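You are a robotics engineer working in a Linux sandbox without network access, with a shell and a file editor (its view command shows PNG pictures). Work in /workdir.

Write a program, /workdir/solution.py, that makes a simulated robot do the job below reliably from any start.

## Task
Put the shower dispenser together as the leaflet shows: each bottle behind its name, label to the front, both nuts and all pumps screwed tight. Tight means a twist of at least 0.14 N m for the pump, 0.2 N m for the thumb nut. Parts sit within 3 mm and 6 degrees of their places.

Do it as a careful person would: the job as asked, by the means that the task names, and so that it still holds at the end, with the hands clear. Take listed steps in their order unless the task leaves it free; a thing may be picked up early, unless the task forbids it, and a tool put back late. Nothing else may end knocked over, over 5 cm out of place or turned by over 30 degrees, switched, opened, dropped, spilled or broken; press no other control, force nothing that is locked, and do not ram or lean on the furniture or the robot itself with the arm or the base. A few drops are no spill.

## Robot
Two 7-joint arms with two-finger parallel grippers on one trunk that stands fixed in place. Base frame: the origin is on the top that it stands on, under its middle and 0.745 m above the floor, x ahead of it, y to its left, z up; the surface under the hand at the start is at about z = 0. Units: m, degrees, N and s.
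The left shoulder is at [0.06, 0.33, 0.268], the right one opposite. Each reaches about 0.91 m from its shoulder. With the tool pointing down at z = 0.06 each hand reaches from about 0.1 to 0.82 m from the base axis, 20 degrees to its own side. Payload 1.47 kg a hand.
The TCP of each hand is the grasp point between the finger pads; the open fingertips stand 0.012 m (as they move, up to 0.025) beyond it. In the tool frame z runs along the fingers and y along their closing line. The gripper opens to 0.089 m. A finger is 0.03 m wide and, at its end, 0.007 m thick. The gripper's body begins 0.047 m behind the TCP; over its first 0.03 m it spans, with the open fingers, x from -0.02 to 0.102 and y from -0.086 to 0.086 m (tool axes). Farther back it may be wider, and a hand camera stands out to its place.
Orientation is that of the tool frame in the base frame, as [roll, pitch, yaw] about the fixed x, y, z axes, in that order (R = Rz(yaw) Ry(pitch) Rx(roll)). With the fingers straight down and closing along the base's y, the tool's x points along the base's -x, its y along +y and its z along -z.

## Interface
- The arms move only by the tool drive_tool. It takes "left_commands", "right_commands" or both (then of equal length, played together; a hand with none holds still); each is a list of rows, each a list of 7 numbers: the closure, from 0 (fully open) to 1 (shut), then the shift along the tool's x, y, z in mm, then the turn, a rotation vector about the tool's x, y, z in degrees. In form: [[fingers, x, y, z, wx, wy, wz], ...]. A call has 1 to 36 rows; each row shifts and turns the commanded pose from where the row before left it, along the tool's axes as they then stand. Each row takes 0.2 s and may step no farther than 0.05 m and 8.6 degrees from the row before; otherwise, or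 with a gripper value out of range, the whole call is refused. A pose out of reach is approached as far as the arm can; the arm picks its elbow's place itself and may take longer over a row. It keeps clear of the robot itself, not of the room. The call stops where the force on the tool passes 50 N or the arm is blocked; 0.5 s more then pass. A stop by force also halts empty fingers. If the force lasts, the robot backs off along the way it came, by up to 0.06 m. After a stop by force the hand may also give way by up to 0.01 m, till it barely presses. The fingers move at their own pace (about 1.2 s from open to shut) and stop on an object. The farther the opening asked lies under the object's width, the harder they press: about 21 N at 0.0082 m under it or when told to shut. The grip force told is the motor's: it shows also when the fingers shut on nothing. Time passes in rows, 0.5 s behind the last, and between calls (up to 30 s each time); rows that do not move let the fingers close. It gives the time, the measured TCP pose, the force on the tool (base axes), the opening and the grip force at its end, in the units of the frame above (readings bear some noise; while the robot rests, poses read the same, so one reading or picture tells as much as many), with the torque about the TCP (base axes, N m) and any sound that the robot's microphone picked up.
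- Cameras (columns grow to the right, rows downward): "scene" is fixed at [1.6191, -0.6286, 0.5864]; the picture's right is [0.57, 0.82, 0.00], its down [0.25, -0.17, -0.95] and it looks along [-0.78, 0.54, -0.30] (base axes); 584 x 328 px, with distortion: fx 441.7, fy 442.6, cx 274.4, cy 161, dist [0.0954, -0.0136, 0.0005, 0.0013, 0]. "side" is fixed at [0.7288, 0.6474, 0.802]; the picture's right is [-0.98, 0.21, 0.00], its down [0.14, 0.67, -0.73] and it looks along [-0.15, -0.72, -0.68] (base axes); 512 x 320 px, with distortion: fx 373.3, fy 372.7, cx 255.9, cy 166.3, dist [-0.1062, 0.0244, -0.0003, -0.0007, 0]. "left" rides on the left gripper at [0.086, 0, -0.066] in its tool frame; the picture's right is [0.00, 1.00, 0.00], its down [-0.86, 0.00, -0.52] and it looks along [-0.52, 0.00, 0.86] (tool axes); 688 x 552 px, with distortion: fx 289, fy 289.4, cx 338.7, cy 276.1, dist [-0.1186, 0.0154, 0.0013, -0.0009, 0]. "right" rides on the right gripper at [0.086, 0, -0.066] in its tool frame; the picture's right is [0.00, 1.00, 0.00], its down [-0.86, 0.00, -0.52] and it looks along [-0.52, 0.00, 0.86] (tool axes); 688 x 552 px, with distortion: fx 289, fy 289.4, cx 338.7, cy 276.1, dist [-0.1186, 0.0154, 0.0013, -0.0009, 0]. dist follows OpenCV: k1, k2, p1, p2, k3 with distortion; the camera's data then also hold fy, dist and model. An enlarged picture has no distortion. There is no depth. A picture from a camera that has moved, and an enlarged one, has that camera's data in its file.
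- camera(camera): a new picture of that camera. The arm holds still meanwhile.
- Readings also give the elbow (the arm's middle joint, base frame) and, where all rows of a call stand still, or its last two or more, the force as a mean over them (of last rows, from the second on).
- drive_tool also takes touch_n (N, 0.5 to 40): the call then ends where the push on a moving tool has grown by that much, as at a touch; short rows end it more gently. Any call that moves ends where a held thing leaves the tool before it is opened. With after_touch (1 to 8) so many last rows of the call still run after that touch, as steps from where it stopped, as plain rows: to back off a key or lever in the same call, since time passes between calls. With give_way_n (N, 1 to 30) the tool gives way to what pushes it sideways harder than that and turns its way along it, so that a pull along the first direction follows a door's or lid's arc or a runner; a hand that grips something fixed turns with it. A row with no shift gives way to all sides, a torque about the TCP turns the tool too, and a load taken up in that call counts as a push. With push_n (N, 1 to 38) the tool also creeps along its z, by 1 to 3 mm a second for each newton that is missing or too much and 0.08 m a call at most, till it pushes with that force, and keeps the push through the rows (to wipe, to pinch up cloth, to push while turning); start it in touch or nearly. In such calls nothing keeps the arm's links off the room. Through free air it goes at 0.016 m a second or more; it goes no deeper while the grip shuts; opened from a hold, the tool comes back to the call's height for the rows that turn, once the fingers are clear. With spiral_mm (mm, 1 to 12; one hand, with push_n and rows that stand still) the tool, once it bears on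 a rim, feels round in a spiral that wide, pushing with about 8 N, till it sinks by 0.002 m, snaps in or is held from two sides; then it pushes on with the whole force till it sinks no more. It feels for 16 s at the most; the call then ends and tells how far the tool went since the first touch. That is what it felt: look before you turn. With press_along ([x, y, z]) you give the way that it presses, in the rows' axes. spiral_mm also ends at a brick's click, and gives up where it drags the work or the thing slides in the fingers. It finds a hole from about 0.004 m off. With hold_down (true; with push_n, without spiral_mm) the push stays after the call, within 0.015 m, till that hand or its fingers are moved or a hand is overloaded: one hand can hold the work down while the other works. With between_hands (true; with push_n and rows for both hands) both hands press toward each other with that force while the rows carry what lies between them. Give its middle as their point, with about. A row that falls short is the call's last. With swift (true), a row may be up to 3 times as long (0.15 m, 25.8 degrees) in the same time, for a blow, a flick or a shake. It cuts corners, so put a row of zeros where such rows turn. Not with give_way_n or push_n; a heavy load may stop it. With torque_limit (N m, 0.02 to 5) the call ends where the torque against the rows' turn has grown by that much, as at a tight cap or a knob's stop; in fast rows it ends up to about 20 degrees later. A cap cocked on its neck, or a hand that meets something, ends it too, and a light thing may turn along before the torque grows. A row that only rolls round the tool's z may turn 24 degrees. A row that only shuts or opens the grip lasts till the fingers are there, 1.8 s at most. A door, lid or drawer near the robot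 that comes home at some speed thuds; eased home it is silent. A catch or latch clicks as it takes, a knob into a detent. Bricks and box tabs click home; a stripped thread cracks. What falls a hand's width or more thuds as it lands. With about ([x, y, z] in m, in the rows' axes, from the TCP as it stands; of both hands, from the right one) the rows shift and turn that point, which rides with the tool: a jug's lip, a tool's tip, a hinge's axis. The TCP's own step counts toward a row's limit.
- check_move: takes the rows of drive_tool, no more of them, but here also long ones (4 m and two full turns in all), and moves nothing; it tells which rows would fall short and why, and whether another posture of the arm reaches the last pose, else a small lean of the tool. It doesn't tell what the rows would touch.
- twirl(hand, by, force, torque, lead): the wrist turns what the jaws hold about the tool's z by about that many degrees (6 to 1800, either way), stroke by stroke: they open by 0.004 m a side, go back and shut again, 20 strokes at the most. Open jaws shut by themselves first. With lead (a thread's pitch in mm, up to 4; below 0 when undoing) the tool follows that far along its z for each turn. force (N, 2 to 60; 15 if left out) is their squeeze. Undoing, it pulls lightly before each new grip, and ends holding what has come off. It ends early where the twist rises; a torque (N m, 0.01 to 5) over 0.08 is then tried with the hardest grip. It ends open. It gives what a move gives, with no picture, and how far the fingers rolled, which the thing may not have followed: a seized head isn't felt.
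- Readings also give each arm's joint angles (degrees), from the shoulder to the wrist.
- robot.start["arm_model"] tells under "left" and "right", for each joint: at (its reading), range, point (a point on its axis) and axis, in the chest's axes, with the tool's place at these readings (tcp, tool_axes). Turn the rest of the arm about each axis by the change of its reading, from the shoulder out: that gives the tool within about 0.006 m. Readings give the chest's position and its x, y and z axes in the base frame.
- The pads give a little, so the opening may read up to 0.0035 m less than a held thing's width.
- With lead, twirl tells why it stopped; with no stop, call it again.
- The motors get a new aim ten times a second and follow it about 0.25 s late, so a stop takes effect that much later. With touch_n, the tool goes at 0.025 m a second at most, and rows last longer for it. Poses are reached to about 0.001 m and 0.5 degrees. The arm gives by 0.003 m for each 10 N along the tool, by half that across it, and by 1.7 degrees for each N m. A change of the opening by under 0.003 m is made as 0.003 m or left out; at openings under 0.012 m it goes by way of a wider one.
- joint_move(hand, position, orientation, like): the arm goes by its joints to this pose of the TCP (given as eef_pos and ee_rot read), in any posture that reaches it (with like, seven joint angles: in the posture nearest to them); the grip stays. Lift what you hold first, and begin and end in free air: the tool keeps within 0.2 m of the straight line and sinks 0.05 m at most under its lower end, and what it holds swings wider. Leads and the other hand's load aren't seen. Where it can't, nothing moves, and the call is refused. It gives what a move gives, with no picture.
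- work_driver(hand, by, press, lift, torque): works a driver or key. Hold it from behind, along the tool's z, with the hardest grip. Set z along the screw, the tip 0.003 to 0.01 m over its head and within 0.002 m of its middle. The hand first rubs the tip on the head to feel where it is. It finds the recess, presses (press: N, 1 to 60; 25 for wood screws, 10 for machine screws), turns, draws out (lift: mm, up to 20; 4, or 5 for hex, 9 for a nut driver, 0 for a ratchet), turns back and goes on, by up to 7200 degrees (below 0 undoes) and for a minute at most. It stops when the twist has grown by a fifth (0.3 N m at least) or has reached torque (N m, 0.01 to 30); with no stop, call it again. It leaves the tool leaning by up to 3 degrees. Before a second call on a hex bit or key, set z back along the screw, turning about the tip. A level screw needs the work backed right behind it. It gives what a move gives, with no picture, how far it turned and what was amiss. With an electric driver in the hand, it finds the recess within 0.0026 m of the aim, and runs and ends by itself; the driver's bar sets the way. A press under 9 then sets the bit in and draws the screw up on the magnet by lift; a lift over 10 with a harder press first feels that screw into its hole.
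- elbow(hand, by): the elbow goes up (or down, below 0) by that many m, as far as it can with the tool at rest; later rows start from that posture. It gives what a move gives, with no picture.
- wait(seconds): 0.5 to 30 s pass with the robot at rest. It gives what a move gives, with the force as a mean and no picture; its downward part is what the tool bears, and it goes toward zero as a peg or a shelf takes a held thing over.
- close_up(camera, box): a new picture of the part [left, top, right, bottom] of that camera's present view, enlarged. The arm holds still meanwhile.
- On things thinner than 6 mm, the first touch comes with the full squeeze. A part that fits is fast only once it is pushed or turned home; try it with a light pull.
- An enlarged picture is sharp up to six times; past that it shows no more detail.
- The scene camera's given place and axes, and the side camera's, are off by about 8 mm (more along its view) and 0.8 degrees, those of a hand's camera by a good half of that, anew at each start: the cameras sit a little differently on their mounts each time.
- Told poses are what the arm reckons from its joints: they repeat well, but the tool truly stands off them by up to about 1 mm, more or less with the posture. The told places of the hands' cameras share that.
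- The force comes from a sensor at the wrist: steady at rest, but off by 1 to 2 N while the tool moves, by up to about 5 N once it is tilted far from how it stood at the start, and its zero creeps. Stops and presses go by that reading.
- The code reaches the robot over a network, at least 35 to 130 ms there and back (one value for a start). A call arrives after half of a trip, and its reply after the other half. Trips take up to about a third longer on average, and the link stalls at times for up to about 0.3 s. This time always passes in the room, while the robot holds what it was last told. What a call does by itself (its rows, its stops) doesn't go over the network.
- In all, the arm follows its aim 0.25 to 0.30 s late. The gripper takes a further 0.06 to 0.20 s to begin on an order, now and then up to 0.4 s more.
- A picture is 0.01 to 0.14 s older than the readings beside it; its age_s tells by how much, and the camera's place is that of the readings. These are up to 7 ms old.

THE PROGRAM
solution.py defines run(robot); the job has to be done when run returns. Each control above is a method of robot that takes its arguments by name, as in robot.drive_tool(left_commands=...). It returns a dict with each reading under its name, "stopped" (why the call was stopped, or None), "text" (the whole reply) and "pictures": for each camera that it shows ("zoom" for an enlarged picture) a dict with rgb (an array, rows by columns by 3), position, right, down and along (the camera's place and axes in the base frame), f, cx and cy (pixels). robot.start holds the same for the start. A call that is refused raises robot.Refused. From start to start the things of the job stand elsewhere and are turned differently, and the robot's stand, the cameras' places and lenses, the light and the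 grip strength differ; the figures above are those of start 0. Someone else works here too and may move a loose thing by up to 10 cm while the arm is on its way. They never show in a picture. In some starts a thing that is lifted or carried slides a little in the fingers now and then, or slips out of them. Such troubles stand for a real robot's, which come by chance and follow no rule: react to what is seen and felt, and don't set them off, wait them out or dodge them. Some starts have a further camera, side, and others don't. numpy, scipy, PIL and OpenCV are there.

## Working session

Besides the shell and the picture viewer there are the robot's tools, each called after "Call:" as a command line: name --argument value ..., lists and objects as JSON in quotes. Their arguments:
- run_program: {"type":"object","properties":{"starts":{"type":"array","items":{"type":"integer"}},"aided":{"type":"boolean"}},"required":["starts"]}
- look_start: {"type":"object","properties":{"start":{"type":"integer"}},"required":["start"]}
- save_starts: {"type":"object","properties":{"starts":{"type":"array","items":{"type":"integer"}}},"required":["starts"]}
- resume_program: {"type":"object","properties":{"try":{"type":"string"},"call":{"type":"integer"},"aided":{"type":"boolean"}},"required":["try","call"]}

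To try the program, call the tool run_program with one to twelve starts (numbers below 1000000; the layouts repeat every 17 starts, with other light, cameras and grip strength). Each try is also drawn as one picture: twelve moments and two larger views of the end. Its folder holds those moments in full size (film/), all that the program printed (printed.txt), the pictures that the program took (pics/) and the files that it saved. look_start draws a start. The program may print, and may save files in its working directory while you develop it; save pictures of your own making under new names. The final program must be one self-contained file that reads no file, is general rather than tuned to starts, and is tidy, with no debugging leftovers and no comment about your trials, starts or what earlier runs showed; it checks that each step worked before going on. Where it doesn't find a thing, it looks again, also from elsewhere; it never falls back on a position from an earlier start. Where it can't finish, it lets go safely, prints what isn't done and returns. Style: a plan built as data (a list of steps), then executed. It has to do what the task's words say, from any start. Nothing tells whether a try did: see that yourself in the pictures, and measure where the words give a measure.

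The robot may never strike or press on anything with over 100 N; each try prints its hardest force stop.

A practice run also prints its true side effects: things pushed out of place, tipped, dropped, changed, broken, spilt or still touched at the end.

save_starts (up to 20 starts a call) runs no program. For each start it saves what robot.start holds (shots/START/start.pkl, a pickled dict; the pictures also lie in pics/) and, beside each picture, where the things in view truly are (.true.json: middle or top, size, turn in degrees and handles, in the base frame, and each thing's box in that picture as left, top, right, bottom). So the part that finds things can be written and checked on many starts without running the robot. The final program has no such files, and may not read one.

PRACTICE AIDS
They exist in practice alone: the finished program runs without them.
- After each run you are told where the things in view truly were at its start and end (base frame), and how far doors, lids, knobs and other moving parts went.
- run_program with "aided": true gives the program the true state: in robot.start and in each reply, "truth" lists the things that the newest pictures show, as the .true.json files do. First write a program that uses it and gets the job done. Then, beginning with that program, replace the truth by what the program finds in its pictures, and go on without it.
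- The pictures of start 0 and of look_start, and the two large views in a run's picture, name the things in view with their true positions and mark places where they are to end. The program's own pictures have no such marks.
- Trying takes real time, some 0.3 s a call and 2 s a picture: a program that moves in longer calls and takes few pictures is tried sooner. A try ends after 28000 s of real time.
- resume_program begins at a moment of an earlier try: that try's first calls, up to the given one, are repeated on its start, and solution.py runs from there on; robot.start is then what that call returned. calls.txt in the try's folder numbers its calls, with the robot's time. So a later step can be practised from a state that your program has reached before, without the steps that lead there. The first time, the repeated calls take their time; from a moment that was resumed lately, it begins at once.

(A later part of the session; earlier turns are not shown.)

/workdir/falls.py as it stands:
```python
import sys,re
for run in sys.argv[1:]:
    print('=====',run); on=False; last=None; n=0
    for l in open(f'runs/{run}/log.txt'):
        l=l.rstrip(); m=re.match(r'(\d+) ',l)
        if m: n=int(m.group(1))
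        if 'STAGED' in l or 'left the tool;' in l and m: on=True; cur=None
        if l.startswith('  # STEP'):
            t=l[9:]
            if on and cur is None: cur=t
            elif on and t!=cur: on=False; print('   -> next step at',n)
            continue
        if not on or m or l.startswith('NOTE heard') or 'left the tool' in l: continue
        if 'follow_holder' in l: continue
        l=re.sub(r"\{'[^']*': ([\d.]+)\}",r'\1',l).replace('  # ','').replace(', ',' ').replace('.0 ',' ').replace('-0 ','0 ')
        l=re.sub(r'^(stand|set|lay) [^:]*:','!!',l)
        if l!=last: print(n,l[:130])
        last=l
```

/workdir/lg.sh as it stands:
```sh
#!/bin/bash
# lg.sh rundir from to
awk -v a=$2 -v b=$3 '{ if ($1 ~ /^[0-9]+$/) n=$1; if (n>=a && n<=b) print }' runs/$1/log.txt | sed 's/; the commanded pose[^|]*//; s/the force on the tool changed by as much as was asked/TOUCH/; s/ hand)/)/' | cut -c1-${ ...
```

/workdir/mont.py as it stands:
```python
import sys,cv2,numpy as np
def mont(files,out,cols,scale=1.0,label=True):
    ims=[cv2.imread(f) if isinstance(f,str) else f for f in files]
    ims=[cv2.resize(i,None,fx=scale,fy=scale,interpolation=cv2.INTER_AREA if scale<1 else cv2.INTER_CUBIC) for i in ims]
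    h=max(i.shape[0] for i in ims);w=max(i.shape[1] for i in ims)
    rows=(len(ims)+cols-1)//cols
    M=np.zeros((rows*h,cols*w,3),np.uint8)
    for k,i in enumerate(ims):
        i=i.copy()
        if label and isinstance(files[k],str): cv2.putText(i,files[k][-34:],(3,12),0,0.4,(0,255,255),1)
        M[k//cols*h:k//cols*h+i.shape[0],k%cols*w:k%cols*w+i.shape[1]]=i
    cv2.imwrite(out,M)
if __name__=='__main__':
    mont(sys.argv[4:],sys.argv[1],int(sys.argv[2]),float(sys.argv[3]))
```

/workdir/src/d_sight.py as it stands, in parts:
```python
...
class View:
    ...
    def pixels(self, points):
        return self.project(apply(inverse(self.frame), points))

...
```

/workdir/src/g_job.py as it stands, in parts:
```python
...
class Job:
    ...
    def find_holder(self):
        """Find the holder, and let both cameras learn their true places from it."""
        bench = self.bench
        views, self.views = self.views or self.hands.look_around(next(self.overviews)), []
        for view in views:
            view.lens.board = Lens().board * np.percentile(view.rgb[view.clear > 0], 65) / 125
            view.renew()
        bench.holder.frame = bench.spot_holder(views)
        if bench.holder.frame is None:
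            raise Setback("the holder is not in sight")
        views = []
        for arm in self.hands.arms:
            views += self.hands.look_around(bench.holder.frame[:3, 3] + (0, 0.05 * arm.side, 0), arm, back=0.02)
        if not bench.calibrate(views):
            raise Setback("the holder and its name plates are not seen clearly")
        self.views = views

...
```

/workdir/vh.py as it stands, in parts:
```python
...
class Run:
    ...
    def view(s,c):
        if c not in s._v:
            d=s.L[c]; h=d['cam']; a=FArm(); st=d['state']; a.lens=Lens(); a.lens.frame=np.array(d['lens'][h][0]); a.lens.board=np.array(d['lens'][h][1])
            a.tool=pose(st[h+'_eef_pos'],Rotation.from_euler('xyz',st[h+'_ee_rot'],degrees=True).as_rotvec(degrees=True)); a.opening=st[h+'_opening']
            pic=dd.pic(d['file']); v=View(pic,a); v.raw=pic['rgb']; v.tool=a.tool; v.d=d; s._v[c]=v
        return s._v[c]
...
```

Call:
run_program --starts '[1,3,6,8,10,13,15]' --aided true

```text
start 1: the program ran to its end; ended at 1374 s after 947 calls; force stops 0; side effects: none; picture: runs/028_start1/film.png
truly, at the start (base frame, m): shampoo bottle middle [0.56, -0.188, 0.075], turned 96.0 degrees; shower gel bottle middle [0.47, -0.13, 0.075], turned 82.0 degrees; hand soap bottle middle [0.65, -0.246, 0.075], turned 94.0 degrees; locking bar middle [0.655, 0.07, 0.024], turned 90.0 degrees; pump middle [0.635, 0.347, 0.091], turned -180.0 degrees; pump middle [0.56, 0.347, 0.091], turned -180.0 degrees; pump middle [0.485, 0.347, 0.091], turned -180.0 degrees; thumb nut middle [0.631, 0.269, 0.017], turned -164.0 degrees; thumb nut middle [0.553, 0.275, 0.017], turned -91.0 degrees; dispenser holder middle [0.515, 0.07, 0.077], turned 90.0 degrees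; shower dispenser leaflet middle [0.271, 0.178, 0.133], turned 98.0 degrees; beige work board middle [0.56, 0.07, 0.061], turned 90.0 degrees
truly, at the end (base frame, m): shampoo bottle middle [0.516, 0.001, 0.087], turned 90.0 degrees; shower gel bottle middle [0.514, 0.069, 0.087], turned 90.0 degrees; hand soap bottle middle [0.514, 0.141, 0.087], turned 90.0 degrees; locking bar middle [0.514, 0.07, 0.129], turned 90.0 degrees; pump middle [0.522, 0.141, 0.116], turned 90.0 degrees; pump middle [0.568, 0.28, 0.039], turned 148.0 degrees; pump middle [0.523, 0.0, 0.116], turned 88.0 degrees; thumb nut middle [0.515, -0.052, 0.146], turned -174.0 degrees; thumb nut middle [0.514, 0.192, 0.146], turned -39.0 degrees; shower dispenser leaflet middle [0.271, 0.178, 0.133], turned 98.0 degrees
[52] NOTE heard: thud
[54] STAGED FALL of shampoo bottle [0.537, -0.093, 0.304]
[54] stand the shampoo bottle behind its name: the right hand did not arrive (the held thing left the tool)
[121] NOTE heard: thud
[123] STAGED FALL of shower gel bottle [0.491, -0.03, 0.304]
[123] stand the shower gel bottle behind its name: the right hand did not arrive (the held thing left the tool)
[223] NOTE heard: thud
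[225] STAGED FALL of thumb nut 1 [0.607, 0.2, 0.191]
[225] set thumb nut 1 on its thread: the left hand did not arrive (the held thing left the tool)
[369] set thumb nut 1 on its thread: the fingers did not close on the thumb nut 1
[530] NOTE heard: thud
[532] STAGED FALL of pump 2 [0.538, 0.216, 0.296]
[532] set pump 2 on its thread: the left hand did not arrive (the held thing left the tool)
[628] set pump 2 on its thread: the pump 2 is not to be found
[726] set pump 2 on its thread: the pump 2 is not to be found
[826] set pump 2 on its thread: the pump 2 is not to be found
[924] set pump 2 on its thread: the pump 2 is not to be found
[924] GAVE UP set pump 2 on its thread
[947] The dispenser is put together.
[947] real time 2052 cpu 174 turned []

start 3: the program ran to its end; ended at 217 s after 138 calls; force stops 0; side effects: none; picture: runs/028_start3/film.png
truly, at the start (base frame, m): shampoo bottle middle [0.56, -0.288, 0.075], turned 96.0 degrees; shower gel bottle middle [0.483, -0.245, 0.075], turned -31.0 degrees; hand soap bottle middle [0.637, -0.327, 0.075], turned -9.0 degrees; locking bar middle [0.655, -0.03, 0.024], turned 90.0 degrees; pump middle [0.635, 0.247, 0.091], turned -180.0 degrees; pump middle [0.56, 0.247, 0.091], turned -180.0 degrees; pump middle [0.485, 0.247, 0.091], turned -180.0 degrees; thumb nut middle [0.618, 0.149, 0.017], turned -155.0 degrees; thumb nut middle [0.57, 0.16, 0.017], turned 90.0 degrees; shower dispenser leaflet middle [0.22, -0.016, 0.133], turned 84.0 degrees; dispenser holder middle [0.515, -0.03, 0.077], turned 90.0 degrees
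truly, at the end (base frame, m): shampoo bottle middle [0.514, -0.1, 0.087], turned 90.0 degrees; shower gel bottle middle [0.287, -0.264, 0.025], turned 76.0 degrees; hand soap bottle middle [0.637, -0.327, 0.075], turned -9.0 degrees; locking bar middle [0.655, -0.03, 0.024], turned 90.0 degrees; pump middle [0.635, 0.247, 0.091], turned 180.0 degrees; pump middle [0.56, 0.247, 0.091], turned 180.0 degrees; pump middle [0.485, 0.247, 0.091], turned 180.0 degrees; thumb nut middle [0.618, 0.149, 0.017], turned -155.0 degrees; thumb nut middle [0.57, 0.16, 0.017], turned 90.0 degrees
[66] NOTE heard: thud
[68] STAGED FALL of shower gel bottle [0.484, -0.238, 0.304]
[68] stand the shower gel bottle behind its name: the right hand did not arrive (the held thing left the tool)
[104] stand the shower gel bottle behind its name: no hand can get the shower gel bottle to its place
[113] stand the shower gel bottle behind its name: no hand can get the shower gel bottle to its place
[129] stand the shower gel bottle behind its name: no hand can get the shower gel bottle to its place
[137] stand the shower gel bottle behind its name: no hand can get the shower gel bottle to its place
[137] GAVE UP stand the shower gel bottle behind its name
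[138] Not done: stand the shower gel bottle behind its name; stand the hand soap bottle behind its name; lay the locking bar over the necks; set thumb nut 1 on its thread; set thumb nut 2 on its thread; set pump 1 on its thread; set pump 2 on its thread; set pump 3 on its thread; clear the hands
[138] real time 336 cpu 38 turned []

start 6: the program ran to its end; ended at 869 s after 574 calls; force stops 0; side effects: sd nut1 on the floor; picture: runs/028_start6/film.png
truly, at the start (base frame, m): shampoo bottle middle [0.263, -0.175, 0.075], turned 51.0 degrees; shower gel bottle middle [0.221, -0.064, 0.075], turned 56.0 degrees; hand soap bottle middle [0.286, -0.28, 0.075], turned 49.0 degrees; locking bar middle [0.513, -0.06, 0.024], turned 45.0 degrees; pump middle [0.695, 0.15, 0.091], turned 135.0 degrees; pump middle [0.642, 0.203, 0.091], turned 135.0 degrees; pump middle [0.588, 0.256, 0.091], turned 135.0 degrees; thumb nut middle [0.644, 0.093, 0.017], turned 11.0 degrees; thumb nut middle [0.587, 0.134, 0.017], turned 45.0 degrees; shower dispenser leaflet middle [0.269, 0.297, 0.133], turned 67.0 degrees; dispenser holder middle [0.414, 0.039, 0.077], turned 45.0 degrees; beige work board middle [0.445, 0.007, 0.061], turned 45.0 degrees
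truly, at the end (base frame, m): shampoo bottle middle [0.364, -0.01, 0.087], turned 45.0 degrees; shower gel bottle middle [0.413, 0.039, 0.087], turned 45.0 degrees; hand soap bottle middle [0.463, 0.089, 0.087], turned 44.0 degrees; locking bar middle [0.413, 0.04, 0.129], turned 45.0 degrees; pump middle [0.371, -0.077, 0.023], turned 89.0 degrees; pump middle [0.585, 0.151, 0.036], turned 72.0 degrees; pump middle [0.448, 0.257, 0.014], turned -66.0 degrees; thumb nut middle [0.5, 0.125, 0.146], turned 115.0 degrees; thumb nut middle [0.92, -0.343, -0.726], turned -66.0 degrees; shower dispenser leaflet middle [0.269, 0.297, 0.133], turned 67.0 degrees
[120] NOTE heard: thud
[121] NOTE heard: thud
[122] STAGED FALL of thumb nut 1 [0.46, 0.039, 0.204]
[122] set thumb nut 1 on its thread: the left hand did not arrive (the held thing left the tool)
[162] set thumb nut 1 on its thread: the thumb nut 1 is not to be found
[202] set thumb nut 1 on its thread: the thumb nut 1 is not to be found
[242] set thumb nut 1 on its thread: the thumb nut 1 is not to be found
[281] set thumb nut 1 on its thread: the thumb nut 1 is not to be found
[281] GAVE UP set thumb nut 1 on its thread
[305] STAGED FALL of pump 1 [0.447, 0.088, 0.297]
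[305] set pump 1 on its thread: the left hand did not arrive (the held thing left the tool)
[326] set pump 1 on its thread: no hand can get the pump 1 to its place
[346] set pump 1 on its thread: no hand can get the pump 1 to its place
[366] set pump 1 on its thread: no hand can get the pump 1 to its place
[386] set pump 1 on its thread: no hand can get the pump 1 to its place
[386] GAVE UP set pump 1 on its thread
[395] NOTE heard: thud
[397] STAGED FALL of pump 2 [0.522, 0.118, 0.301]
[397] set pump 2 on its thread: the left hand did not arrive (the held thing left the tool)
[419] set pump 2 on its thread: no hand can get the pump 2 to its place
[439] set pump 2 on its thread: no hand can get the pump 2 to its place
[459] set pump 2 on its thread: no hand can get the pump 2 to its place
[479] set pump 2 on its thread: no hand can get the pump 2 to its place
[479] GAVE UP set pump 2 on its thread
[488] NOTE heard: thud
[490] STAGED FALL of pump 3 [0.46, 0.091, 0.303]
[490] set pump 3 on its thread: the left hand did not arrive (the held thing left the tool)
[513] set pump 3 on its thread: no hand can get the pump 3 to its place
[533] set pump 3 on its thread: no hand can get the pump 3 to its place
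[553] set pump 3 on its thread: no hand can get the pump 3 to its place
[573] set pump 3 on its thread: no hand can get the pump 3 to its place
[573] GAVE UP set pump 3 on its thread
[574] The dispenser is put together.
[574] real time 1345 cpu 87 turned []

start 8: the program ran to its end; ended at 261 s after 155 calls; force stops 1, the hardest at 111 N; side effects: none; picture: runs/028_start8/film.png
truly, at the start (base frame, m): shampoo bottle middle [0.56, -0.288, 0.075], turned 96.0 degrees; shower gel bottle middle [0.47, -0.23, 0.075], turned 82.0 degrees; hand soap bottle middle [0.655, -0.363, 0.075], turned -168.0 degrees; locking bar middle [0.655, -0.03, 0.024], turned 90.0 degrees; pump middle [0.635, 0.247, 0.091], turned -180.0 degrees; pump middle [0.56, 0.247, 0.091], turned -180.0 degrees; pump middle [0.485, 0.247, 0.091], turned -180.0 degrees; thumb nut middle [0.65, 0.16, 0.017], turned 90.0 degrees; thumb nut middle [0.57, 0.16, 0.017], turned 90.0 degrees; shower dispenser leaflet middle [0.218, 0.013, 0.133], turned 94.0 degrees; dispenser holder middle [0.515, -0.03, 0.077], turned 90.0 degrees; red t-shirt middle [0.54, 0.786, 0.028], its own corners (two of the hem, then the upper outer ends) [[0.603, 0.768, 0.002], [0.574, 0.855, 0.002], [0.544, 0.882, 0.001], [0.584, 0.704, 0.001]], the middle of its top edge [0.44, 0.807, 0.002], 20% lying open; beige work board middle [0.56, -0.03, 0.061], turned 90.0 degrees
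truly, at the end (base frame, m): shampoo bottle middle [0.514, -0.1, 0.087], turned 90.0 degrees; shower gel bottle middle [0.514, -0.03, 0.087], turned 90.0 degrees; hand soap bottle middle [0.514, 0.039, 0.087], turned 90.0 degrees; locking bar middle [0.582, -0.026, 0.012], turned 90.0 degrees; pump middle [0.635, 0.247, 0.091], turned -180.0 degrees; pump middle [0.56, 0.247, 0.091], turned -180.0 degrees; pump middle [0.485, 0.247, 0.091], turned -180.0 degrees; thumb nut middle [0.65, 0.16, 0.017], turned 90.0 degrees; thumb nut middle [0.57, 0.16, 0.017], turned 90.0 degrees; shower dispenser leaflet middle [0.218, 0.013, 0.133], turned 94.0 degrees
[96] STAGED FALL of locking bar [0.515, -0.03, 0.189]
[96] lay the locking bar over the necks: the right hand did not arrive (the held thing left the tool)
[124] lay the locking bar over the necks: the left hand did not arrive (out of reach)
[133] lay the locking bar over the necks: the left hand did not arrive (stopped in row 4 (left hand): the force on the tool passed its limit at 111 N (the readings are from after the stop); the commanded pose is now the measured one)
[140] lay the locking bar over the necks: the fingers met something on the way to the locking bar
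[153] lay the locking bar over the necks: no hand can get the locking bar to its place
[153] GAVE UP lay the locking bar over the necks
[155] Not done: lay the locking bar over the necks; set thumb nut 1 on its thread; set thumb nut 2 on its thread; set pump 1 on its thread; set pump 2 on its thread; set pump 3 on its thread; clear the hands
[155] real time 418 cpu 25 turned []

start 10: the program ran to its end; ended at 485 s after 311 calls; force stops 0; side effects: none; picture: runs/028_start10/film.png
truly, at the start (base frame, m): shampoo bottle middle [0.517, -0.303, 0.075], turned -30.0 degrees; shower gel bottle middle [0.42, -0.23, 0.075], turned 82.0 degrees; hand soap bottle middle [0.614, -0.325, 0.075], turned -132.0 degrees; locking bar middle [0.605, -0.03, 0.024], turned 90.0 degrees; pump middle [0.585, 0.247, 0.091], turned -180.0 degrees; pump middle [0.51, 0.247, 0.091], turned -180.0 degrees; pump middle [0.435, 0.247, 0.091], turned -180.0 degrees; thumb nut middle [0.597, 0.179, 0.017], turned 99.0 degrees; thumb nut middle [0.538, 0.163, 0.017], turned 162.0 degrees; shower dispenser leaflet middle [0.193, 0.028, 0.133], turned 82.0 degrees; dispenser holder middle [0.465, -0.03, 0.077], turned 90.0 degrees; beige work board middle [0.51, -0.03, 0.061], turned 90.0 degrees
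truly, at the end (base frame, m): shampoo bottle middle [0.464, -0.099, 0.087], turned 90.0 degrees; shower gel bottle middle [0.465, -0.029, 0.087], turned 90.0 degrees; hand soap bottle middle [0.464, 0.04, 0.087], turned 90.0 degrees; locking bar middle [0.465, -0.03, 0.129], turned 90.0 degrees; pump middle [0.585, 0.247, 0.091], turned 180.0 degrees; pump middle [0.51, 0.247, 0.091], turned -180.0 degrees; pump middle [0.435, 0.247, 0.091], turned -180.0 degrees; thumb nut middle [0.597, 0.179, 0.017], turned 99.0 degrees; thumb nut middle [0.611, 0.092, 0.022], turned 60.0 degrees; beige work board middle [0.51, -0.03, 0.061], turned 90.0 degrees; dispenser holder middle [0.465, -0.03, 0.077], turned 90.0 degrees; shower dispenser leaflet middle [0.193, 0.028, 0.133], turned 82.0 degrees
g bar [0.605, -0.03, 0.19]
[219] lay the locking bar over the necks: the right hand did not arrive (the held thing left the tool)
[257] NOTE heard: thud
[259] STAGED FALL of thumb nut 1 [0.515, 0.061, 0.204]
[259] set thumb nut 1 on its thread: the right hand did not arrive (the held thing left the tool)
[307] set thumb nut 1 on its thread: the right hand finds no free way
[308] set thumb nut 1 on its thread: the right hand finds no free way
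[309] set thumb nut 1 on its thread: the right hand finds no free way
[310] set thumb nut 1 on its thread: the right hand finds no free way
[311] GAVE UP set thumb nut 1 on its thread
[311] set thumb nut 2 on its thread: the right hand finds no free way
[311] set thumb nut 2 on its thread: the right hand finds no free way
[311] set thumb nut 2 on its thread: the right hand finds no free way
[311] set thumb nut 2 on its thread: the right hand finds no free way
[311] set thumb nut 2 on its thread: the right hand finds no free way
[311] GAVE UP set thumb nut 2 on its thread
[311] set pump 1 on its thread: the right hand finds no free way
[311] set pump 1 on its thread: the right hand finds no free way
[311] set pump 1 on its thread: the right hand finds no free way
[311] set pump 1 on its thread: the right hand finds no free way
[311] set pump 1 on its thread: the right hand finds no free way
[311] GAVE UP set pump 1 on its thread
[311] set pump 2 on its thread: the right hand finds no free way
[311] set pump 2 on its thread: the right hand finds no free way
[311] set pump 2 on its thread: the right hand finds no free way
[311] set pump 2 on its thread: the right hand finds no free way
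[311] set pump 2 on its thread: the right hand finds no free way
[311] GAVE UP set pump 2 on its thread
[311] set pump 3 on its thread: the right hand finds no free way
[311] set pump 3 on its thread: the right hand finds no free way
[311] set pump 3 on its thread: the right hand finds no free way
[311] set pump 3 on its thread: the right hand finds no free way
[311] set pump 3 on its thread: the right hand finds no free way
[311] GAVE UP set pump 3 on its thread
[311] clear the hands: the right hand finds no free way
[311] clear the hands: the right hand finds no free way
[311] clear the hands: the right hand finds no free way
[311] clear the hands: the right hand finds no free way
[311] clear the hands: the right hand finds no free way
[311] GAVE UP clear the hands
[311] The dispenser is put together.
[311] real time 722 cpu 37 turned []

start 13: the program ran to its end; ended at 746 s after 492 calls; force stops 0; side effects: none; picture: runs/028_start13/film.png
truly, at the start (base frame, m): shampoo bottle middle [0.56, -0.288, 0.075], turned 96.0 degrees; shower gel bottle middle [0.47, -0.23, 0.075], turned 82.0 degrees; hand soap bottle middle [0.645, -0.315, 0.075], turned -92.0 degrees; locking bar middle [0.655, -0.03, 0.024], turned 90.0 degrees; pump middle [0.635, 0.247, 0.091], turned -180.0 degrees; pump middle [0.56, 0.247, 0.091], turned -180.0 degrees; pump middle [0.485, 0.247, 0.091], turned -180.0 degrees; thumb nut middle [0.658, 0.16, 0.017], turned 86.0 degrees; thumb nut middle [0.57, 0.16, 0.017], turned 90.0 degrees; red t-shirt middle [0.54, 0.786, 0.028], its own corners (two of the hem, then the upper outer ends) [[0.603, 0.768, 0.002], [0.574, 0.855, 0.002], [0.544, 0.882, 0.001], [0.584, 0.704, 0.001]], the middle of its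 top edge [0.44, 0.807, 0.002], 20% lying open; shower dispenser leaflet middle [0.238, 0.081, 0.133], turned 83.0 degrees; dispenser holder middle [0.515, -0.03, 0.077], turned 90.0 degrees
truly, at the end (base frame, m): shampoo bottle middle [0.514, -0.093, 0.087], turned 91.0 degrees; shower gel bottle middle [0.513, -0.023, 0.087], turned 91.0 degrees; hand soap bottle middle [0.511, 0.047, 0.087], turned 91.0 degrees; locking bar middle [0.512, -0.022, 0.129], turned 91.0 degrees; pump middle [0.519, 0.047, 0.116], turned 89.0 degrees; pump middle [0.52, -0.023, 0.116], turned 91.0 degrees; pump middle [0.521, -0.093, 0.116], turned 87.0 degrees; thumb nut middle [0.51, 0.099, 0.146], turned 152.0 degrees; thumb nut middle [0.514, -0.145, 0.146], turned -164.0 degrees; shower dispenser leaflet middle [0.238, 0.081, 0.133], turned 83.0 degrees
[125] NOTE heard: thud
[127] STAGED FALL of thumb nut 2 [0.575, 0.119, 0.169]
[127] set thumb nut 2 on its thread: the left hand did not arrive (the held thing left the tool)
[365] NOTE heard: thud
[367] STAGED FALL of pump 3 [0.519, 0.048, 0.299]
[367] set pump 3 on its thread: the left hand did not arrive (the held thing left the tool)
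[492] The dispenser is put together.
[492] real time 1196 cpu 55 turned []

start 15: the program ran to its end; ended at 896 s after 604 calls; force stops 0; side effects: none; picture: runs/028_start15/film.png
truly, at the start (base frame, m): shampoo bottle middle [0.671, -0.161, 0.075], turned 141.0 degrees; shower gel bottle middle [0.566, -0.184, 0.075], turned 127.0 degrees; hand soap bottle middle [0.775, -0.138, 0.075], turned 139.0 degrees; locking bar middle [0.555, 0.089, 0.024], turned 135.0 degrees; pump middle [0.345, 0.27, 0.091], turned -135.0 degrees; pump middle [0.292, 0.217, 0.091], turned -135.0 degrees; pump middle [0.239, 0.164, 0.091], turned -135.0 degrees; thumb nut middle [0.429, 0.225, 0.017], turned 180.0 degrees; thumb nut middle [0.361, 0.163, 0.017], turned 135.0 degrees; beige work board middle [0.488, 0.021, 0.061], turned 135.0 degrees; dispenser holder middle [0.456, -0.011, 0.077], turned 135.0 degrees; shower dispenser leaflet middle [0.271, -0.186, 0.076], turned 135.0 degrees
truly, at the end (base frame, m): shampoo bottle middle [0.505, -0.06, 0.087], turned 135.0 degrees; shower gel bottle middle [0.455, -0.011, 0.087], turned 135.0 degrees; hand soap bottle middle [0.407, 0.038, 0.087], turned 134.0 degrees; locking bar middle [0.457, -0.011, 0.129], turned 135.0 degrees; pump middle [0.412, 0.043, 0.116], turned 133.0 degrees; pump middle [0.46, -0.006, 0.116], turned 133.0 degrees; pump middle [0.51, -0.055, 0.116], turned 133.0 degrees; thumb nut middle [0.542, -0.098, 0.146], turned 134.0 degrees; thumb nut middle [0.336, 0.234, 0.017], turned -152.0 degrees; shower dispenser leaflet middle [0.271, -0.186, 0.076], turned 135.0 degrees
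[129] NOTE heard: thud
[131] STAGED FALL of thumb nut 2 [0.369, 0.077, 0.195]
[131] set thumb nut 2 on its thread: the left hand did not arrive (the held thing left the tool)
[194] set thumb nut 2 on its thread: the thumb nut 2 is not to be found
[271] set thumb nut 2 on its thread: the thumb nut 2 is not to be found
[351] set thumb nut 2 on its thread: the thumb nut 2 is not to be found
[416] set thumb nut 2 on its thread: the thumb nut 2 is not to be found
[416] GAVE UP set thumb nut 2 on its thread
[425] NOTE heard: thud
[427] STAGED FALL of pump 1 [0.452, -0.014, 0.299]
[427] set pump 1 on its thread: the left hand did not arrive (the held thing left the tool)
[604] The dispenser is put together.
[604] real time 1558 cpu 68 turned []
```

```bash
cd /workdir && ./lg.sh 028_start8 104 142 215 | grep -v "camera\|close_up"
```

```text
105 180 r drive 9 {'swift': 1.0} [0.5008, -0.0986, 0.3199] [179.9, -0.2, -107.2] F [-0.3, -0.5, -0.4] M [0.07, -0.05, 0.0] op 0.0888 0.1 j [47, -20, 1, 134] 
  # find locking bar True {'locking bar': 0.96} ('at', [65.0, 5.0, 5.7, 0.0, 16.1, -0.0])
107 184 r drive 3 {'swift': 1.0} [0.5009, -0.0984, 0.3199] [179.9, -0.2, -107.2] F [-0.3, -0.3, -0.2] M [0.05, -0.05, 0.0] op 0.0888 0.0 j [47, -20, 1, 134] 
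108 187 r joint 0  [0.3001, -0.4196, 0.3997] [179.9, 0.0, -20.7] F [-0.4, -0.3, -0.2] M [0.05, -0.06, 0.0] op 0.0888 0.1 j [-20, 0, 0, 1] 
109 188 l drive 2 {'swift': 1.0} [0.2798, 0.3001, 0.4201] [180.0, -0.1, -7.7] F [0.1, 0.3, -0.1] M [-0.04, 0.02, 0.01] op 0.0888 0.2 j [7, 0, 0, 0] 
110 192 l joint 0  [0.5577, 0.107, 0.3199] [-179.9, -0.2, 111.0] F [-0.1, 0.5, 0.1] M [-0.06, -0.01, -0.01] op 0.0888 0.1 j [21, 4, -1, 136] 
112 194 l drive 9 {'swift': 1.0} [0.6327, 0.0544, 0.3205] [180.0, 0.0, 19.2] F [0.0, 0.2, 0.0] M [-0.03, 0.01, -0.01] op 0.0888 0.0 j [19, 14, -9, 48] 
114 197 l drive 9 {'swift': 1.0} [0.5636, -0.0572, 0.3208] [-179.8, -0.1, -82.6] F [0.1, 0.1, 0.2] M [-0.01, 0.02, 0.0] op 0.0888 0.0 j [24, 30, -19, -38] 
116 198 l drive 2 {'swift': 1.0} [0.5637, -0.057, 0.3207] [-179.8, 0.0, -82.5] F [0.1, 0.3, 0.4] M [-0.03, 0.02, 0.0] op 0.0888 0.1 j [24, 29, -19, -38] 
117 200 l joint 0  [0.4841, -0.0135, 0.3203] [180.0, 0.0, -174.0] F [0.4, 0.3, 0.2] M [-0.05, 0.05, 0.0] op 0.0888 0.0 j [37, 2, 0, -135] 
  # find locking bar True {'locking bar': 0.42} [0.8, 0.7, 0.6, -0.0, 0.5, -0.0]
  # recheck thumb nut 2 0.94 {'thumb nut 2': 0.94} [-0.1, -0.2, -0.0, -0.0, 0.0, -0.1]
119 204 l drive 8 {'swift': 1.0} [0.581, 0.0903, 0.1679] [-179.9, 0.1, -90.3] F [0.1, 0.3, 0.1] M [-0.06, 0.02, 0.0] op 0.0619 0.0 j [33, -10, 4, -68] 
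120 206 l drive 4  [0.5805, 0.0905, 0.108] [-179.9, 0.1, -90.3] F [0.1, 0.1, 0.5] M [-0.03, 0.02, 0.0] op 0.0619 0.0 j [35, -11, 6, -70] 
  # recheck locking bar 0.99 {'locking bar': 0.99} [-0.8, -0.1, -0.2, -0.0, 0.3, -0.1]
122 207 l drive 2  [0.5897, 0.0896, 0.0911] [177.2, -0.7, -90.2] F [10.6, -0.1, 27.9] M [0.08, 2.58, -0.01] op 0.0645 6.6 j [32, -10, 8, -72] 
123 208 l drive 2  [0.5896, 0.0896, 0.0909] [177.0, -0.7, -90.2] F [10.2, 0.3, 27.8] M [0.04, 2.54, -0.01] op 0.0645 7.2 j [32, -10, 9, -72] 
124 210 l drive 6  [0.594, 0.0915, 0.0759] [179.8, -1.1, -90.1] F [19.8, 3.7, 33.2] M [-0.07, 3.45, -0.15] op 0.064 5.2 j [32, -10, 8, -72] 
lay the locking bar over the necks: the left hand did not arrive (out of reach)
125 211 l drive 5  [0.5735, 0.0914, 0.1077] [-178.2, 0.5, -90.1] F [6.6, 0.5, 1.8] M [-0.04, 0.41, -0.04] op 0.0611 0.1 j [35, -11, 5, -68] 
  # STEP lay the locking bar over the necks
126 215 l drive 15 {'swift': 1.0} [0.5765, 0.0894, 0.1653] [179.7, -0.1, 89.6] F [-0.2, 0.1, 0.0] M [-0.03, -0.02, -0.01] op 0.0619 0.1 j [58, -40, 20, 102] 
127 216 l drive 2  [0.5765, 0.0894, 0.1653] [179.7, -0.1, 89.6] F [0.0, 0.2, -0.1] M [-0.04, 0.01, -0.01] op 0.0619 0.2 j [58, -40, 20, 102] 
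128 217 l drive 3  [0.5802, 0.0895, 0.1677] [179.7, -0.1, 90.1] F [0.0, 0.5, 0.1] M [-0.07, 0.0, -0.01] op 0.0619 0.2 j [58, -40, 20, 102] 
129 219 l drive 4  [0.5809, 0.0904, 0.1086] [179.9, -0.1, 90.0] F [0.1, 0.1, 0.1] M [-0.02, 0.03, -0.01] op 0.0619 0.0 j [56, -37, 23, 100] 
  # recheck locking bar 0.7 {'locking bar': 0.7} [2.2, 2.7, 0.8, 0.1, -1.1, 0.0]
131 220 l drive 2  [0.5907, 0.0913, 0.0921] [-178.5, 0.5, 90.3] F [12.1, -3.5, 29.3] M [0.14, 2.77, 0.22] op 0.0645 6.7 j [53, -35, 25, 98] 
132 221 l drive 2  [0.5904, 0.0914, 0.0917] [-178.2, 0.5, 90.4] F [12.1, -3.4, 28.9] M [0.15, 2.75, 0.22] op 0.0645 7.4 j [53, -35, 25, 98] 
133 222 l drive 6  [0.5913, 0.0967, 0.078] [-178.9, 0.0, 90.4] F [7.3, 0.4, 0.1] M [-0.04, 0.47, 0.02] op 0.0645 0.0 j [52, -35, 26, 98] stops so far: 1, the hardest at 111 N | stopped in row 4 (left): the force on 
lay the locking bar over the necks: the left hand did not arrive (stopped in row 4 (left): the force on the tool passed its limit at 111 N (the readings are from after the stop)
134 224 l drive 5  [0.5885, 0.0963, 0.1369] [-179.9, 0.3, 90.4] F [-0.6, 0.4, -0.1] M [-0.05, -0.08, 0.0] op 0.0615 0.0 j [54, -37, 22, 100] stops so far: 1, the hardest at 111 N
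  # STEP lay the locking bar over the necks
135 226 l drive 7 {'swift': 1.0} [0.5889, 0.0962, 0.3196] [-179.9, 0.3, 90.4] F [0.0, 0.2, 0.1] M [-0.05, 0.02, 0.0] op 0.0615 0.1 j [52, -39, 16, 105] stops so far: 1, the hardest at 111 N
136 230 l joint 0  [0.5832, 0.1241, 0.3198] [179.9, -19.9, -90.1] F [-0.1, 0.5, 0.1] M [-0.08, 0.0, 0.01] op 0.0615 0.0 j [3, 13, 17, -80] stops so far: 1, the hardest at 111 N
137 232 l drive 8  [0.5825, 0.1242, 0.1064] [179.9, -20.0, -90.1] F [-0.4, 0.3, 0.5] M [-0.02, -0.03, 0.02] op 0.0615 0.1 j [0, 17, 19, -88] stops so far: 1, the hardest at 111 N
  # recheck locking bar 0.81 {'locking bar': 0.81} [-0.3, -2.1, -0.4, -0.5, 0.7, 0.0]
139 234 l drive 4  [0.5831, 0.1086, 0.0677] [179.5, -20.6, -90.0] F [-0.1, 0.7, 0.3] M [-0.08, 0.01, 0.01] op 0.0615 0.0 j [1, 18, 19, -88] stops so far: 1, the hardest at 111 N
140 236 l drive 9 {'touch_n': 5.0} [0.5829, 0.0996, 0.0451] [179.4, -20.5, -90.0] F [0.1, 0.7, 0.6] M [-0.05, 0.04, -0.01] op 0.0615 0.0 j [2, 18, 18, -88] stops so far: 1, the hardest at 111 N | stopped in row 8 (l
lay the locking bar over the necks: the fingers met something on the way to the locking bar
141 238 l drive 5  [0.5834, 0.1212, 0.1013] [179.5, -20.6, -90.0] F [0.0, 0.7, 0.1] M [-0.11, 0.02, 0.01] op 0.0615 0.0 j [-1, 18, 19, -88] stops so far: 1, the hardest at 111 N
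  # STEP lay the locking bar over the necks
142 240 l drive 7 {'swift': 1.0} [0.5836, 0.1216, 0.3198] [179.5, -20.5, -90.0] F [-0.3, 0.4, -0.1] M [-0.06, -0.03, 0.02] op 0.0615 0.1 j [-2, 18, 17, -79] stops so far: 1, the hardest at 111 N
```

```bash
cd /workdir && ./lg.sh 028_start10 286 309 215 | grep -v "close_up"
```

```text
  # find thumb nut 1 True {'thumb nut 1': 0.4} [0.0, -0.0, -1.0, 0.1, 0.0, -0.8]
  # recheck thumb nut 2 0.97 {'thumb nut 2': 0.97} [0.1, 0.1, 0.0, -0.0, 0.0, -0.2]
  # recheck pump 2 0.94 {'pump 2': 0.94} [0.1, -0.3, 0.0, 0.0, -0.0, -0.6]
  # recheck pump 3 0.96 {'pump 3': 0.96} [0.1, -0.1, 0.1, 0.0, -0.0, 0.4]
287 447 l drive 2 {'swift': 1.0} [0.5216, 0.1946, 0.3202] [179.7, 0.1, 118.8] F [-0.5, -0.2, -0.5] M [0.04, -0.09, 0.02] op 0.0883 0.1 j [42, -25, 0, 135] 
288 450 l joint 0  [0.2799, 0.3001, 0.4199] [-180.0, -0.1, -7.8] F [-0.2, 0.2, -0.1] M [-0.03, -0.04, 0.01] op 0.0883 0.2 j [8, 0, 0, 0] 
289 452 r drive 2 {'swift': 1.0} [0.2998, -0.4198, 0.4001] [180.0, 0.1, -20.7] F [-0.2, -0.5, -0.1] M [0.08, -0.02, 0.01] op 0.042 0.0 j [-20, 0, 0, 0] 
290 454 r joint 0  [0.5963, 0.0331, 0.3197] [-179.8, -60.2, 120.1] F [-0.2, -0.4, 0.1] M [0.0, 0.02, 0.05] op 0.042 0.0 j [-3, 36, 33, -98] 
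291 456 r elbow 0 {'by': 0.2} [0.5962, 0.0327, 0.32] [-179.8, -60.1, 120.0] F [0.1, -0.6, 0.2] M [0.0, 0.04, 0.08] op 0.042 0.0 j [4, 22, 43, -102] right hand out of reach, approached as far as the arm can: row 1
292 458 r drive 9  [0.5967, 0.0318, 0.0735] [179.7, -59.7, 120.6] F [0.3, -0.4, 0.4] M [-0.04, 0.04, 0.11] op 0.042 0.0 j [5, 19, 43, -122] 
293 camera right take<grasp_for_goal
  # recheck thumb nut 1 0.84 {'thumb nut 1': 0.84} [-0.6, -1.3, 0.1, -0.0, -0.0, 0.1]
294 459 r drive 2  [0.5779, 0.0604, 0.0533] [-179.5, -60.0, 120.0] F [0.2, -0.3, 0.2] M [0.0, 0.05, 0.1] op 0.042 0.1 j [8, 20, 44, -123] 
295 461 r drive 8 {'touch_n': 5.0} [0.5641, 0.0872, 0.0354] [-179.6, -60.0, 120.0] F [0.2, -0.5, 0.2] M [0.0, 0.06, 0.1] op 0.042 0.1 j [10, 21, 44, -124] 
296 463 r drive 1  [0.5642, 0.0872, 0.0356] [-179.6, -60.0, 120.0] F [0.1, -0.7, 0.5] M [-0.01, 0.04, 0.09] op 0.026 22.5 j [10, 21, 44, -124] 
297 464 r drive 4  [0.564, 0.0871, 0.0667] [-179.7, -60.0, 120.1] F [0.0, -0.4, -0.4] M [0.0, 0.04, 0.07] op 0.026 22.5 j [9, 21, 44, -122] 
298 467 r drive 11  [0.5638, 0.0864, 0.32] [-179.7, -60.0, 120.1] F [-0.3, -0.5, -0.1] M [-0.02, 0.01, 0.04] op 0.026 22.6 j [7, 24, 44, -101] 
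299 468 r joint 0  [0.5514, 0.0613, 0.3195] [-179.6, 0.0, 150.0] F [-0.1, -0.2, -0.4] M [0.05, -0.01, 0.01] op 0.026 22.9 j [37, 3, -2, -111] 
300 470 r joint 0  [0.5988, 0.0996, 0.32] [-179.9, 29.9, 150.1] F [-0.2, 0.0, -0.1] M [0.01, -0.01, -0.04] op 0.026 23.1 j [56, -17, -17, -104] 
301 471 r elbow 0 {'by': 0.2} [0.5989, 0.0992, 0.3202] [-179.9, 29.9, 150.0] F [-0.2, -0.5, 0.0] M [0.08, -0.01, -0.02] op 0.026 22.9 j [56, -17, -17, -104] right hand out of reach, approached as far as the arm can:
302 473 r drive 11  [0.599, 0.0986, 0.0655] [-179.9, 29.9, 150.0] F [-0.1, -0.3, 0.0] M [0.07, -0.01, -0.02] op 0.026 23.0 j [58, -17, -21, -89] 
303 camera right look_at_load<set_aside
  # in_fingers thumb nut 1 None {'thumb nut 1': 0.15} [1.3, 0.8, 3.6, -0.2, 0.2, -0.0]
304 475 r drive 4  [0.5964, 0.1009, 0.0499] [-179.6, 30.3, 149.7] F [-0.3, -0.4, -0.1] M [0.08, -0.03, -0.01] op 0.026 23.4 j [58, -17, -21, -88] 
305 477 r drive 7 {'touch_n': 3.0} [0.5958, 0.1012, 0.0384] [-179.6, 30.2, 149.7] F [-0.1, -0.2, 0.8] M [0.08, -0.01, -0.02] op 0.026 23.0 j [58, -17, -22, -87] stopped in row 6 (right): TOUCH
306 478 r drive 1  [0.5958, 0.1012, 0.0383] [-179.6, 30.2, 149.7] F [-0.1, -0.3, 0.1] M [0.04, -0.02, -0.04] op 0.0372 0.0 j [58, -17, -22, -87] 
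307 479 r drive 4  [0.5692, 0.1166, 0.0901] [-179.8, 30.3, 149.7] F [-0.3, -0.5, -0.1] M [0.07, -0.05, -0.01] op 0.0372 0.0 j [61, -17, -22, -87] 
set thumb nut 1 on its thread: the right hand finds no free way
308 481 r drive 5  [0.5431, 0.1315, 0.1423] [-179.8, 30.3, 149.7] F [-0.1, -0.4, -0.2] M [0.05, -0.04, -0.02] op 0.0372 0.0 j [64, -16, -23, -86] 
  # STEP set thumb nut 1 on its thread
set thumb nut 1 on its thread: the right hand finds no free way
309 482 r drive 5  [0.5168, 0.1472, 0.1939] [-179.8, 30.3, 149.7] F [-0.3, -0.6, -0.1] M [0.07, -0.06, 0.0] op 0.0372 0.1 j [66, -15, -23, -87] 
  # STEP set thumb nut 1 on its thread
set thumb nut 1 on its thread: the right hand finds no free way
```

```bash
cd /workdir && python3 falls.py 028_start1 028_start13 028_start15 | grep -v "recheck\|in_fingers\|follow_neck" | awk '!/False/ || c++<6' | cut -c1-125 | head -120
```

```text
===== 028_start1
54 STAGED FALL of shampoo bottle [0.537 -0.093 0.304]
63 find shampoo bottle True 0.82 ('at' [35.4 -229.1 25 90.2 4.2 4.2])
73 find shampoo bottle True 0.73 [0 -0.4 -0.3 -0.5 0.1 0.2]
101 find shampoo bottle True 0.88 ('at' [29.4 -280 -0.5 0 0 30.3])
   -> next step at 114
123 STAGED FALL of shower gel bottle [0.491 -0.03 0.304]
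133 find shower gel bottle True 0.62 ('at' [-34.5 -174 25.7 90.1 -4.7 -5.1])
141 find shower gel bottle True 0.56 [-0.5 -0.3 0.2 -0.1 0.1 0.3]
169 find shower gel bottle True 0.82 ('at' [-48.9 -240.4 -0.6 0 0 -91.1])
   -> next step at 182
225 STAGED FALL of thumb nut 1 [0.607 0.2 0.191]
235 find thumb nut 1 True 0.7 ('at' [114.6 142 16.1 -4.5 -179.7 -0.1])
248 find thumb nut 1 True 0.39 [0.1 -0.1 -1.4 0.3 0.1 -0.9]
273 find thumb nut 1 True 0.67 ('at' [150.7 -159.8 16.5 -3 -179.5 0.4])
286 find thumb nut 1 True 0.61 [0.5 0.2 -0.8 -0.2 -0.5 0.2]
313 find thumb nut 1 True 0.83 ('at' [144.7 -151.8 13.9 -29.4 110.6 -110.5])
326 find thumb nut 1 True 0.62 [0.4 -1.5 -0.1 0 -1.1 -0.1]
348 find thumb nut 1 True 0.84 ('at' [109.7 -230.2 13 -0.5 127.2 -127.1])
361 find thumb nut 1 True 0.65 [0.2 -1.9 0.4 -1.1 -1.5 90.0]
369 !! the fingers did not close on the thumb nut 1
380 find thumb nut 1 True 0.77 ('at' [176.7 -191.8 13.7 103.9 38.2 -103.8])
393 find thumb nut 1 True 0.71 [-1.4 -0.7 0 -3.7 0.4 -0.1]
416 find thumb nut 1 True 0.78 ('at' [152.4 -151 13.2 81.4 61 -81.1])
429 find thumb nut 1 True 0.68 [-1.6 0.2 -0.1 0.7 -0.8 0.0]
456 find thumb nut 1 True 0.63 ('at' [149.6 -159.1 1 0 0 -59.6])
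469 find thumb nut 1 True 0.68 [-0.3 -0.1 1.2 0 0 53.7]
   -> next step at 484
532 STAGED FALL of pump 2 [0.538 0.216 0.296]
541 find pump 2 True 0.32 ('at' [66.1 229.1 51.6 -62.5 -37.1 -114.1])
553 find pump 2 False 0.51 None
563 find pump 2 True 0.49 ('at' [65.6 228.9 51.3 -30.1 55.2 53.3])
577 find pump 2 False 0.49 None
588 find pump 2 True 0.7 ('at' [81.7 501.1 16.4 -1.5 93.6 48.2])
604 find pump 2 False 0.06 None
613 find pump 2 True 0.56 ('at' [6.2 -105.4 112.3 0 0 106.5])
628 find pump 2 False 0.17 None
628 !! the pump 2 is not to be found
639 find pump 2 True 0.31 ('at' [66.2 229.3 51.1 -62.5 -27.3 -101.1])
651 find pump 2 False 0.5 None
660 find pump 2 True 0.6 ('at' [65.9 228.8 51.6 -29.4 55.7 54.4])
674 find pump 2 False 0.53 None
685 find pump 2 True 0.7 ('at' [80.4 503 16.4 0.2 93.3 46.6])
710 find pump 2 True 0.5 ('at' [7.2 -104.9 112.6 0 0 102.2])
726 !! the pump 2 is not to be found
738 find pump 2 True 0.29 ('at' [66.3 229 51.4 -63.8 -12.4 -76.6])
760 find pump 2 True 0.4 ('at' [65.8 228.8 51.9 -29.6 55.8 54.2])
785 find pump 2 True 0.67 ('at' [80.2 501.6 16.3 5.4 93.6 49.3])
810 find pump 2 True 0.67 ('at' [7.8 -112.5 112.3 0 0 -37.2])
826 !! the pump 2 is not to be found
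837 find pump 2 True 0.25 ('at' [66.2 229 51.6 -63.2 -28.7 -102.3])
858 find pump 2 True 0.73 ('at' [65.8 229 51.9 -29.7 55.8 54.6])
883 find pump 2 True 0.64 ('at' [80.1 500.5 16.3 5.8 93.6 48.9])
908 find pump 2 True 0.43 ('at' [7.3 -110.4 112 0 0 -37.1])
924 !! the pump 2 is not to be found
924 GAVE UP set pump 2 on its thread
   -> next step at 924
===== 028_start13
127 STAGED FALL of thumb nut 2 [0.575 0.119 0.169]
137 find thumb nut 2 True 0.59 ('at' [127.7 209 16 -16.7 -178.9 -0.2])
150 find thumb nut 2 True 0.64 [0.3 0 -1.4 0 -0.1 0.6]
172 find thumb nut 2 True 0.68 ('at' [109.6 120.4 15.8 -17.4 -178.9 -0.0])
185 find thumb nut 2 True 0.36 [0.3 0.2 -1.5 0.2 -0.4 -17.3]
209 find thumb nut 2 True 0.67 ('at' [110 -159.4 -2.7 0 0 -4.3])
221 find thumb nut 2 True 0.37 [-0.2 -0.1 19.7 -5.1 179.8 0.1]
248 find thumb nut 2 True 0.82 ('at' [109 -151.7 13.1 -0.2 -126.9 127.4])
261 find thumb nut 2 True 0.72 [-0.3 -1 0.2 -0.1 0.9 -0.1]
288 find thumb nut 2 True 0.77 ('at' [110.7 -161.3 0.4 0 0 -0.6])
301 find thumb nut 2 True 0.48 [0 -0.1 1.2 0 0 0.5]
   -> next step at 316
367 STAGED FALL of pump 3 [0.519 0.048 0.299]
377 find pump 3 True 0.71 ('at' [127.4 61.3 15.8 61.1 67.1 36.4])
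390 find pump 3 True 0.62 [-0.5 1.6 -0.4 -1 -0.7 -3.6]
413 find pump 3 True 0.5 ('at' [154.2 172.2 16.7 89.6 14.9 -44.4])
426 find pump 3 True 0.79 [-0.6 0.7 -0.4 0.9 0.5 -0.2]
457 find pump 3 True 0.89 ('at' [1.1 70.6 137.1 0 0 -15.6])
471 find pump 3 True 0.73 [0 0 1.1 0 0 -0.1]
   -> next step at 490
===== 028_start15
131 STAGED FALL of thumb nut 2 [0.369 0.077 0.195]
149 find thumb nut 2 True 0.54 ('at' [86.2 264.2 4.8 70.9 -33.4 61.5])
172 find thumb nut 2 True 0.75 ('at' [88.9 258.2 16 -83.9 -159.2 -0.0])
194 !! the thumb nut 2 is not to be found
211 find thumb nut 2 True 0.53 ('at' [86.3 264.7 4.9 72.4 -35.1 63.7])
234 find thumb nut 2 True 0.54 ('at' [88.9 257.9 15.9 71.9 165 0.0])
256 find thumb nut 2 True 0.67 ('at' [2.3 -145.7 137.1 22.8 -148.9 -91.4])
271 !! the thumb nut 2 is not to be found
290 find thumb nut 2 True 0.52 ('at' [88.2 255.8 -2.7 0 0 -58.9])
313 find thumb nut 2 True 0.52 ('at' [89 258 15.9 83.7 159.4 -0.0])
335 find thumb nut 2 True 0.46 ('at' [1.1 -146.1 134.3 21.4 -144.2 -96.6])
351 !! the thumb nut 2 is not to be found
371 find thumb nut 2 True 0.48 ('at' [91 264.4 7.6 57 94.4 -116.8])
394 find thumb nut 2 True 0.7 ('at' [89.4 257.7 16 -74.8 -163.7 0.0])
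416 !! the thumb nut 2 is not to be found
416 GAVE UP set thumb nut 2 on its thread
   -> next step at 416
427 STAGED FALL of pump 1 [0.452 -0.014 0.299]
437 find pump 1 True 0.41 ('at' [136.6 -12.8 17.9 -91.1 -36.6 71.8])
449 find pump 1 True 0.71 [-0.5 -0.4 -0.5 1.2 -0.1 4.1]
473 find pump 1 True 0.67 ('at' [163 -131.3 17.9 -94.6 -4.3 55.3])
486 find pump 1 True 0.75 [-0.3 -0.8 -0.1 0.3 0 -2.9]
519 find pump 1 True 0.22 ('at' [1.1 -71.1 137.8 0 0 28.8])
533 find pump 1 True 0.72 [0.1 0.3 0.4 0 0 0.2]
   -> next step at 550
```

```bash
cd /workdir && cat > t23.py <<'E'
from vh import *
from mont import mont
ims=[]
def crop(R,c,pt,box=330,scale=2):
    v=R.view(c); px=v.pixels(np.array([pt]))[0]*scale; im=cv2.resize(v.raw[:,:,::-1],None,fx=scale,fy=scale,interpolation=cv2.INTER_CUBIC)
    q=np.clip(px,box//2,np.array(im.shape[1::-1])-box//2).astype(int); im=im[q[1]-box//2:q[1]+box//2,q[0]-box//2:q[0]+box//2].copy(); cv2.putText(im,str(c),(3,14),0,.5,(0,255,255)); return im
for run,n,pt in (('028_start1',532,(.568,.28,.039)),('028_start15',131,(.336,.234,.017)),('028_start6',305,(.371,-.077,.023)),('028_start6',397,(.585,.151,.036))):
    R=Run(run); cs=[c for c in R.L if c>n and 'look_around' in R.L[c]['tag'] and 'zoom' not in R.L[c]['cams']][:4]
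    ims+=[crop(R,c,pt) for c in cs]
mont(ims,'v/a.png',4,0.9)
E
python3 t23.py
```

```text
(no output)
```

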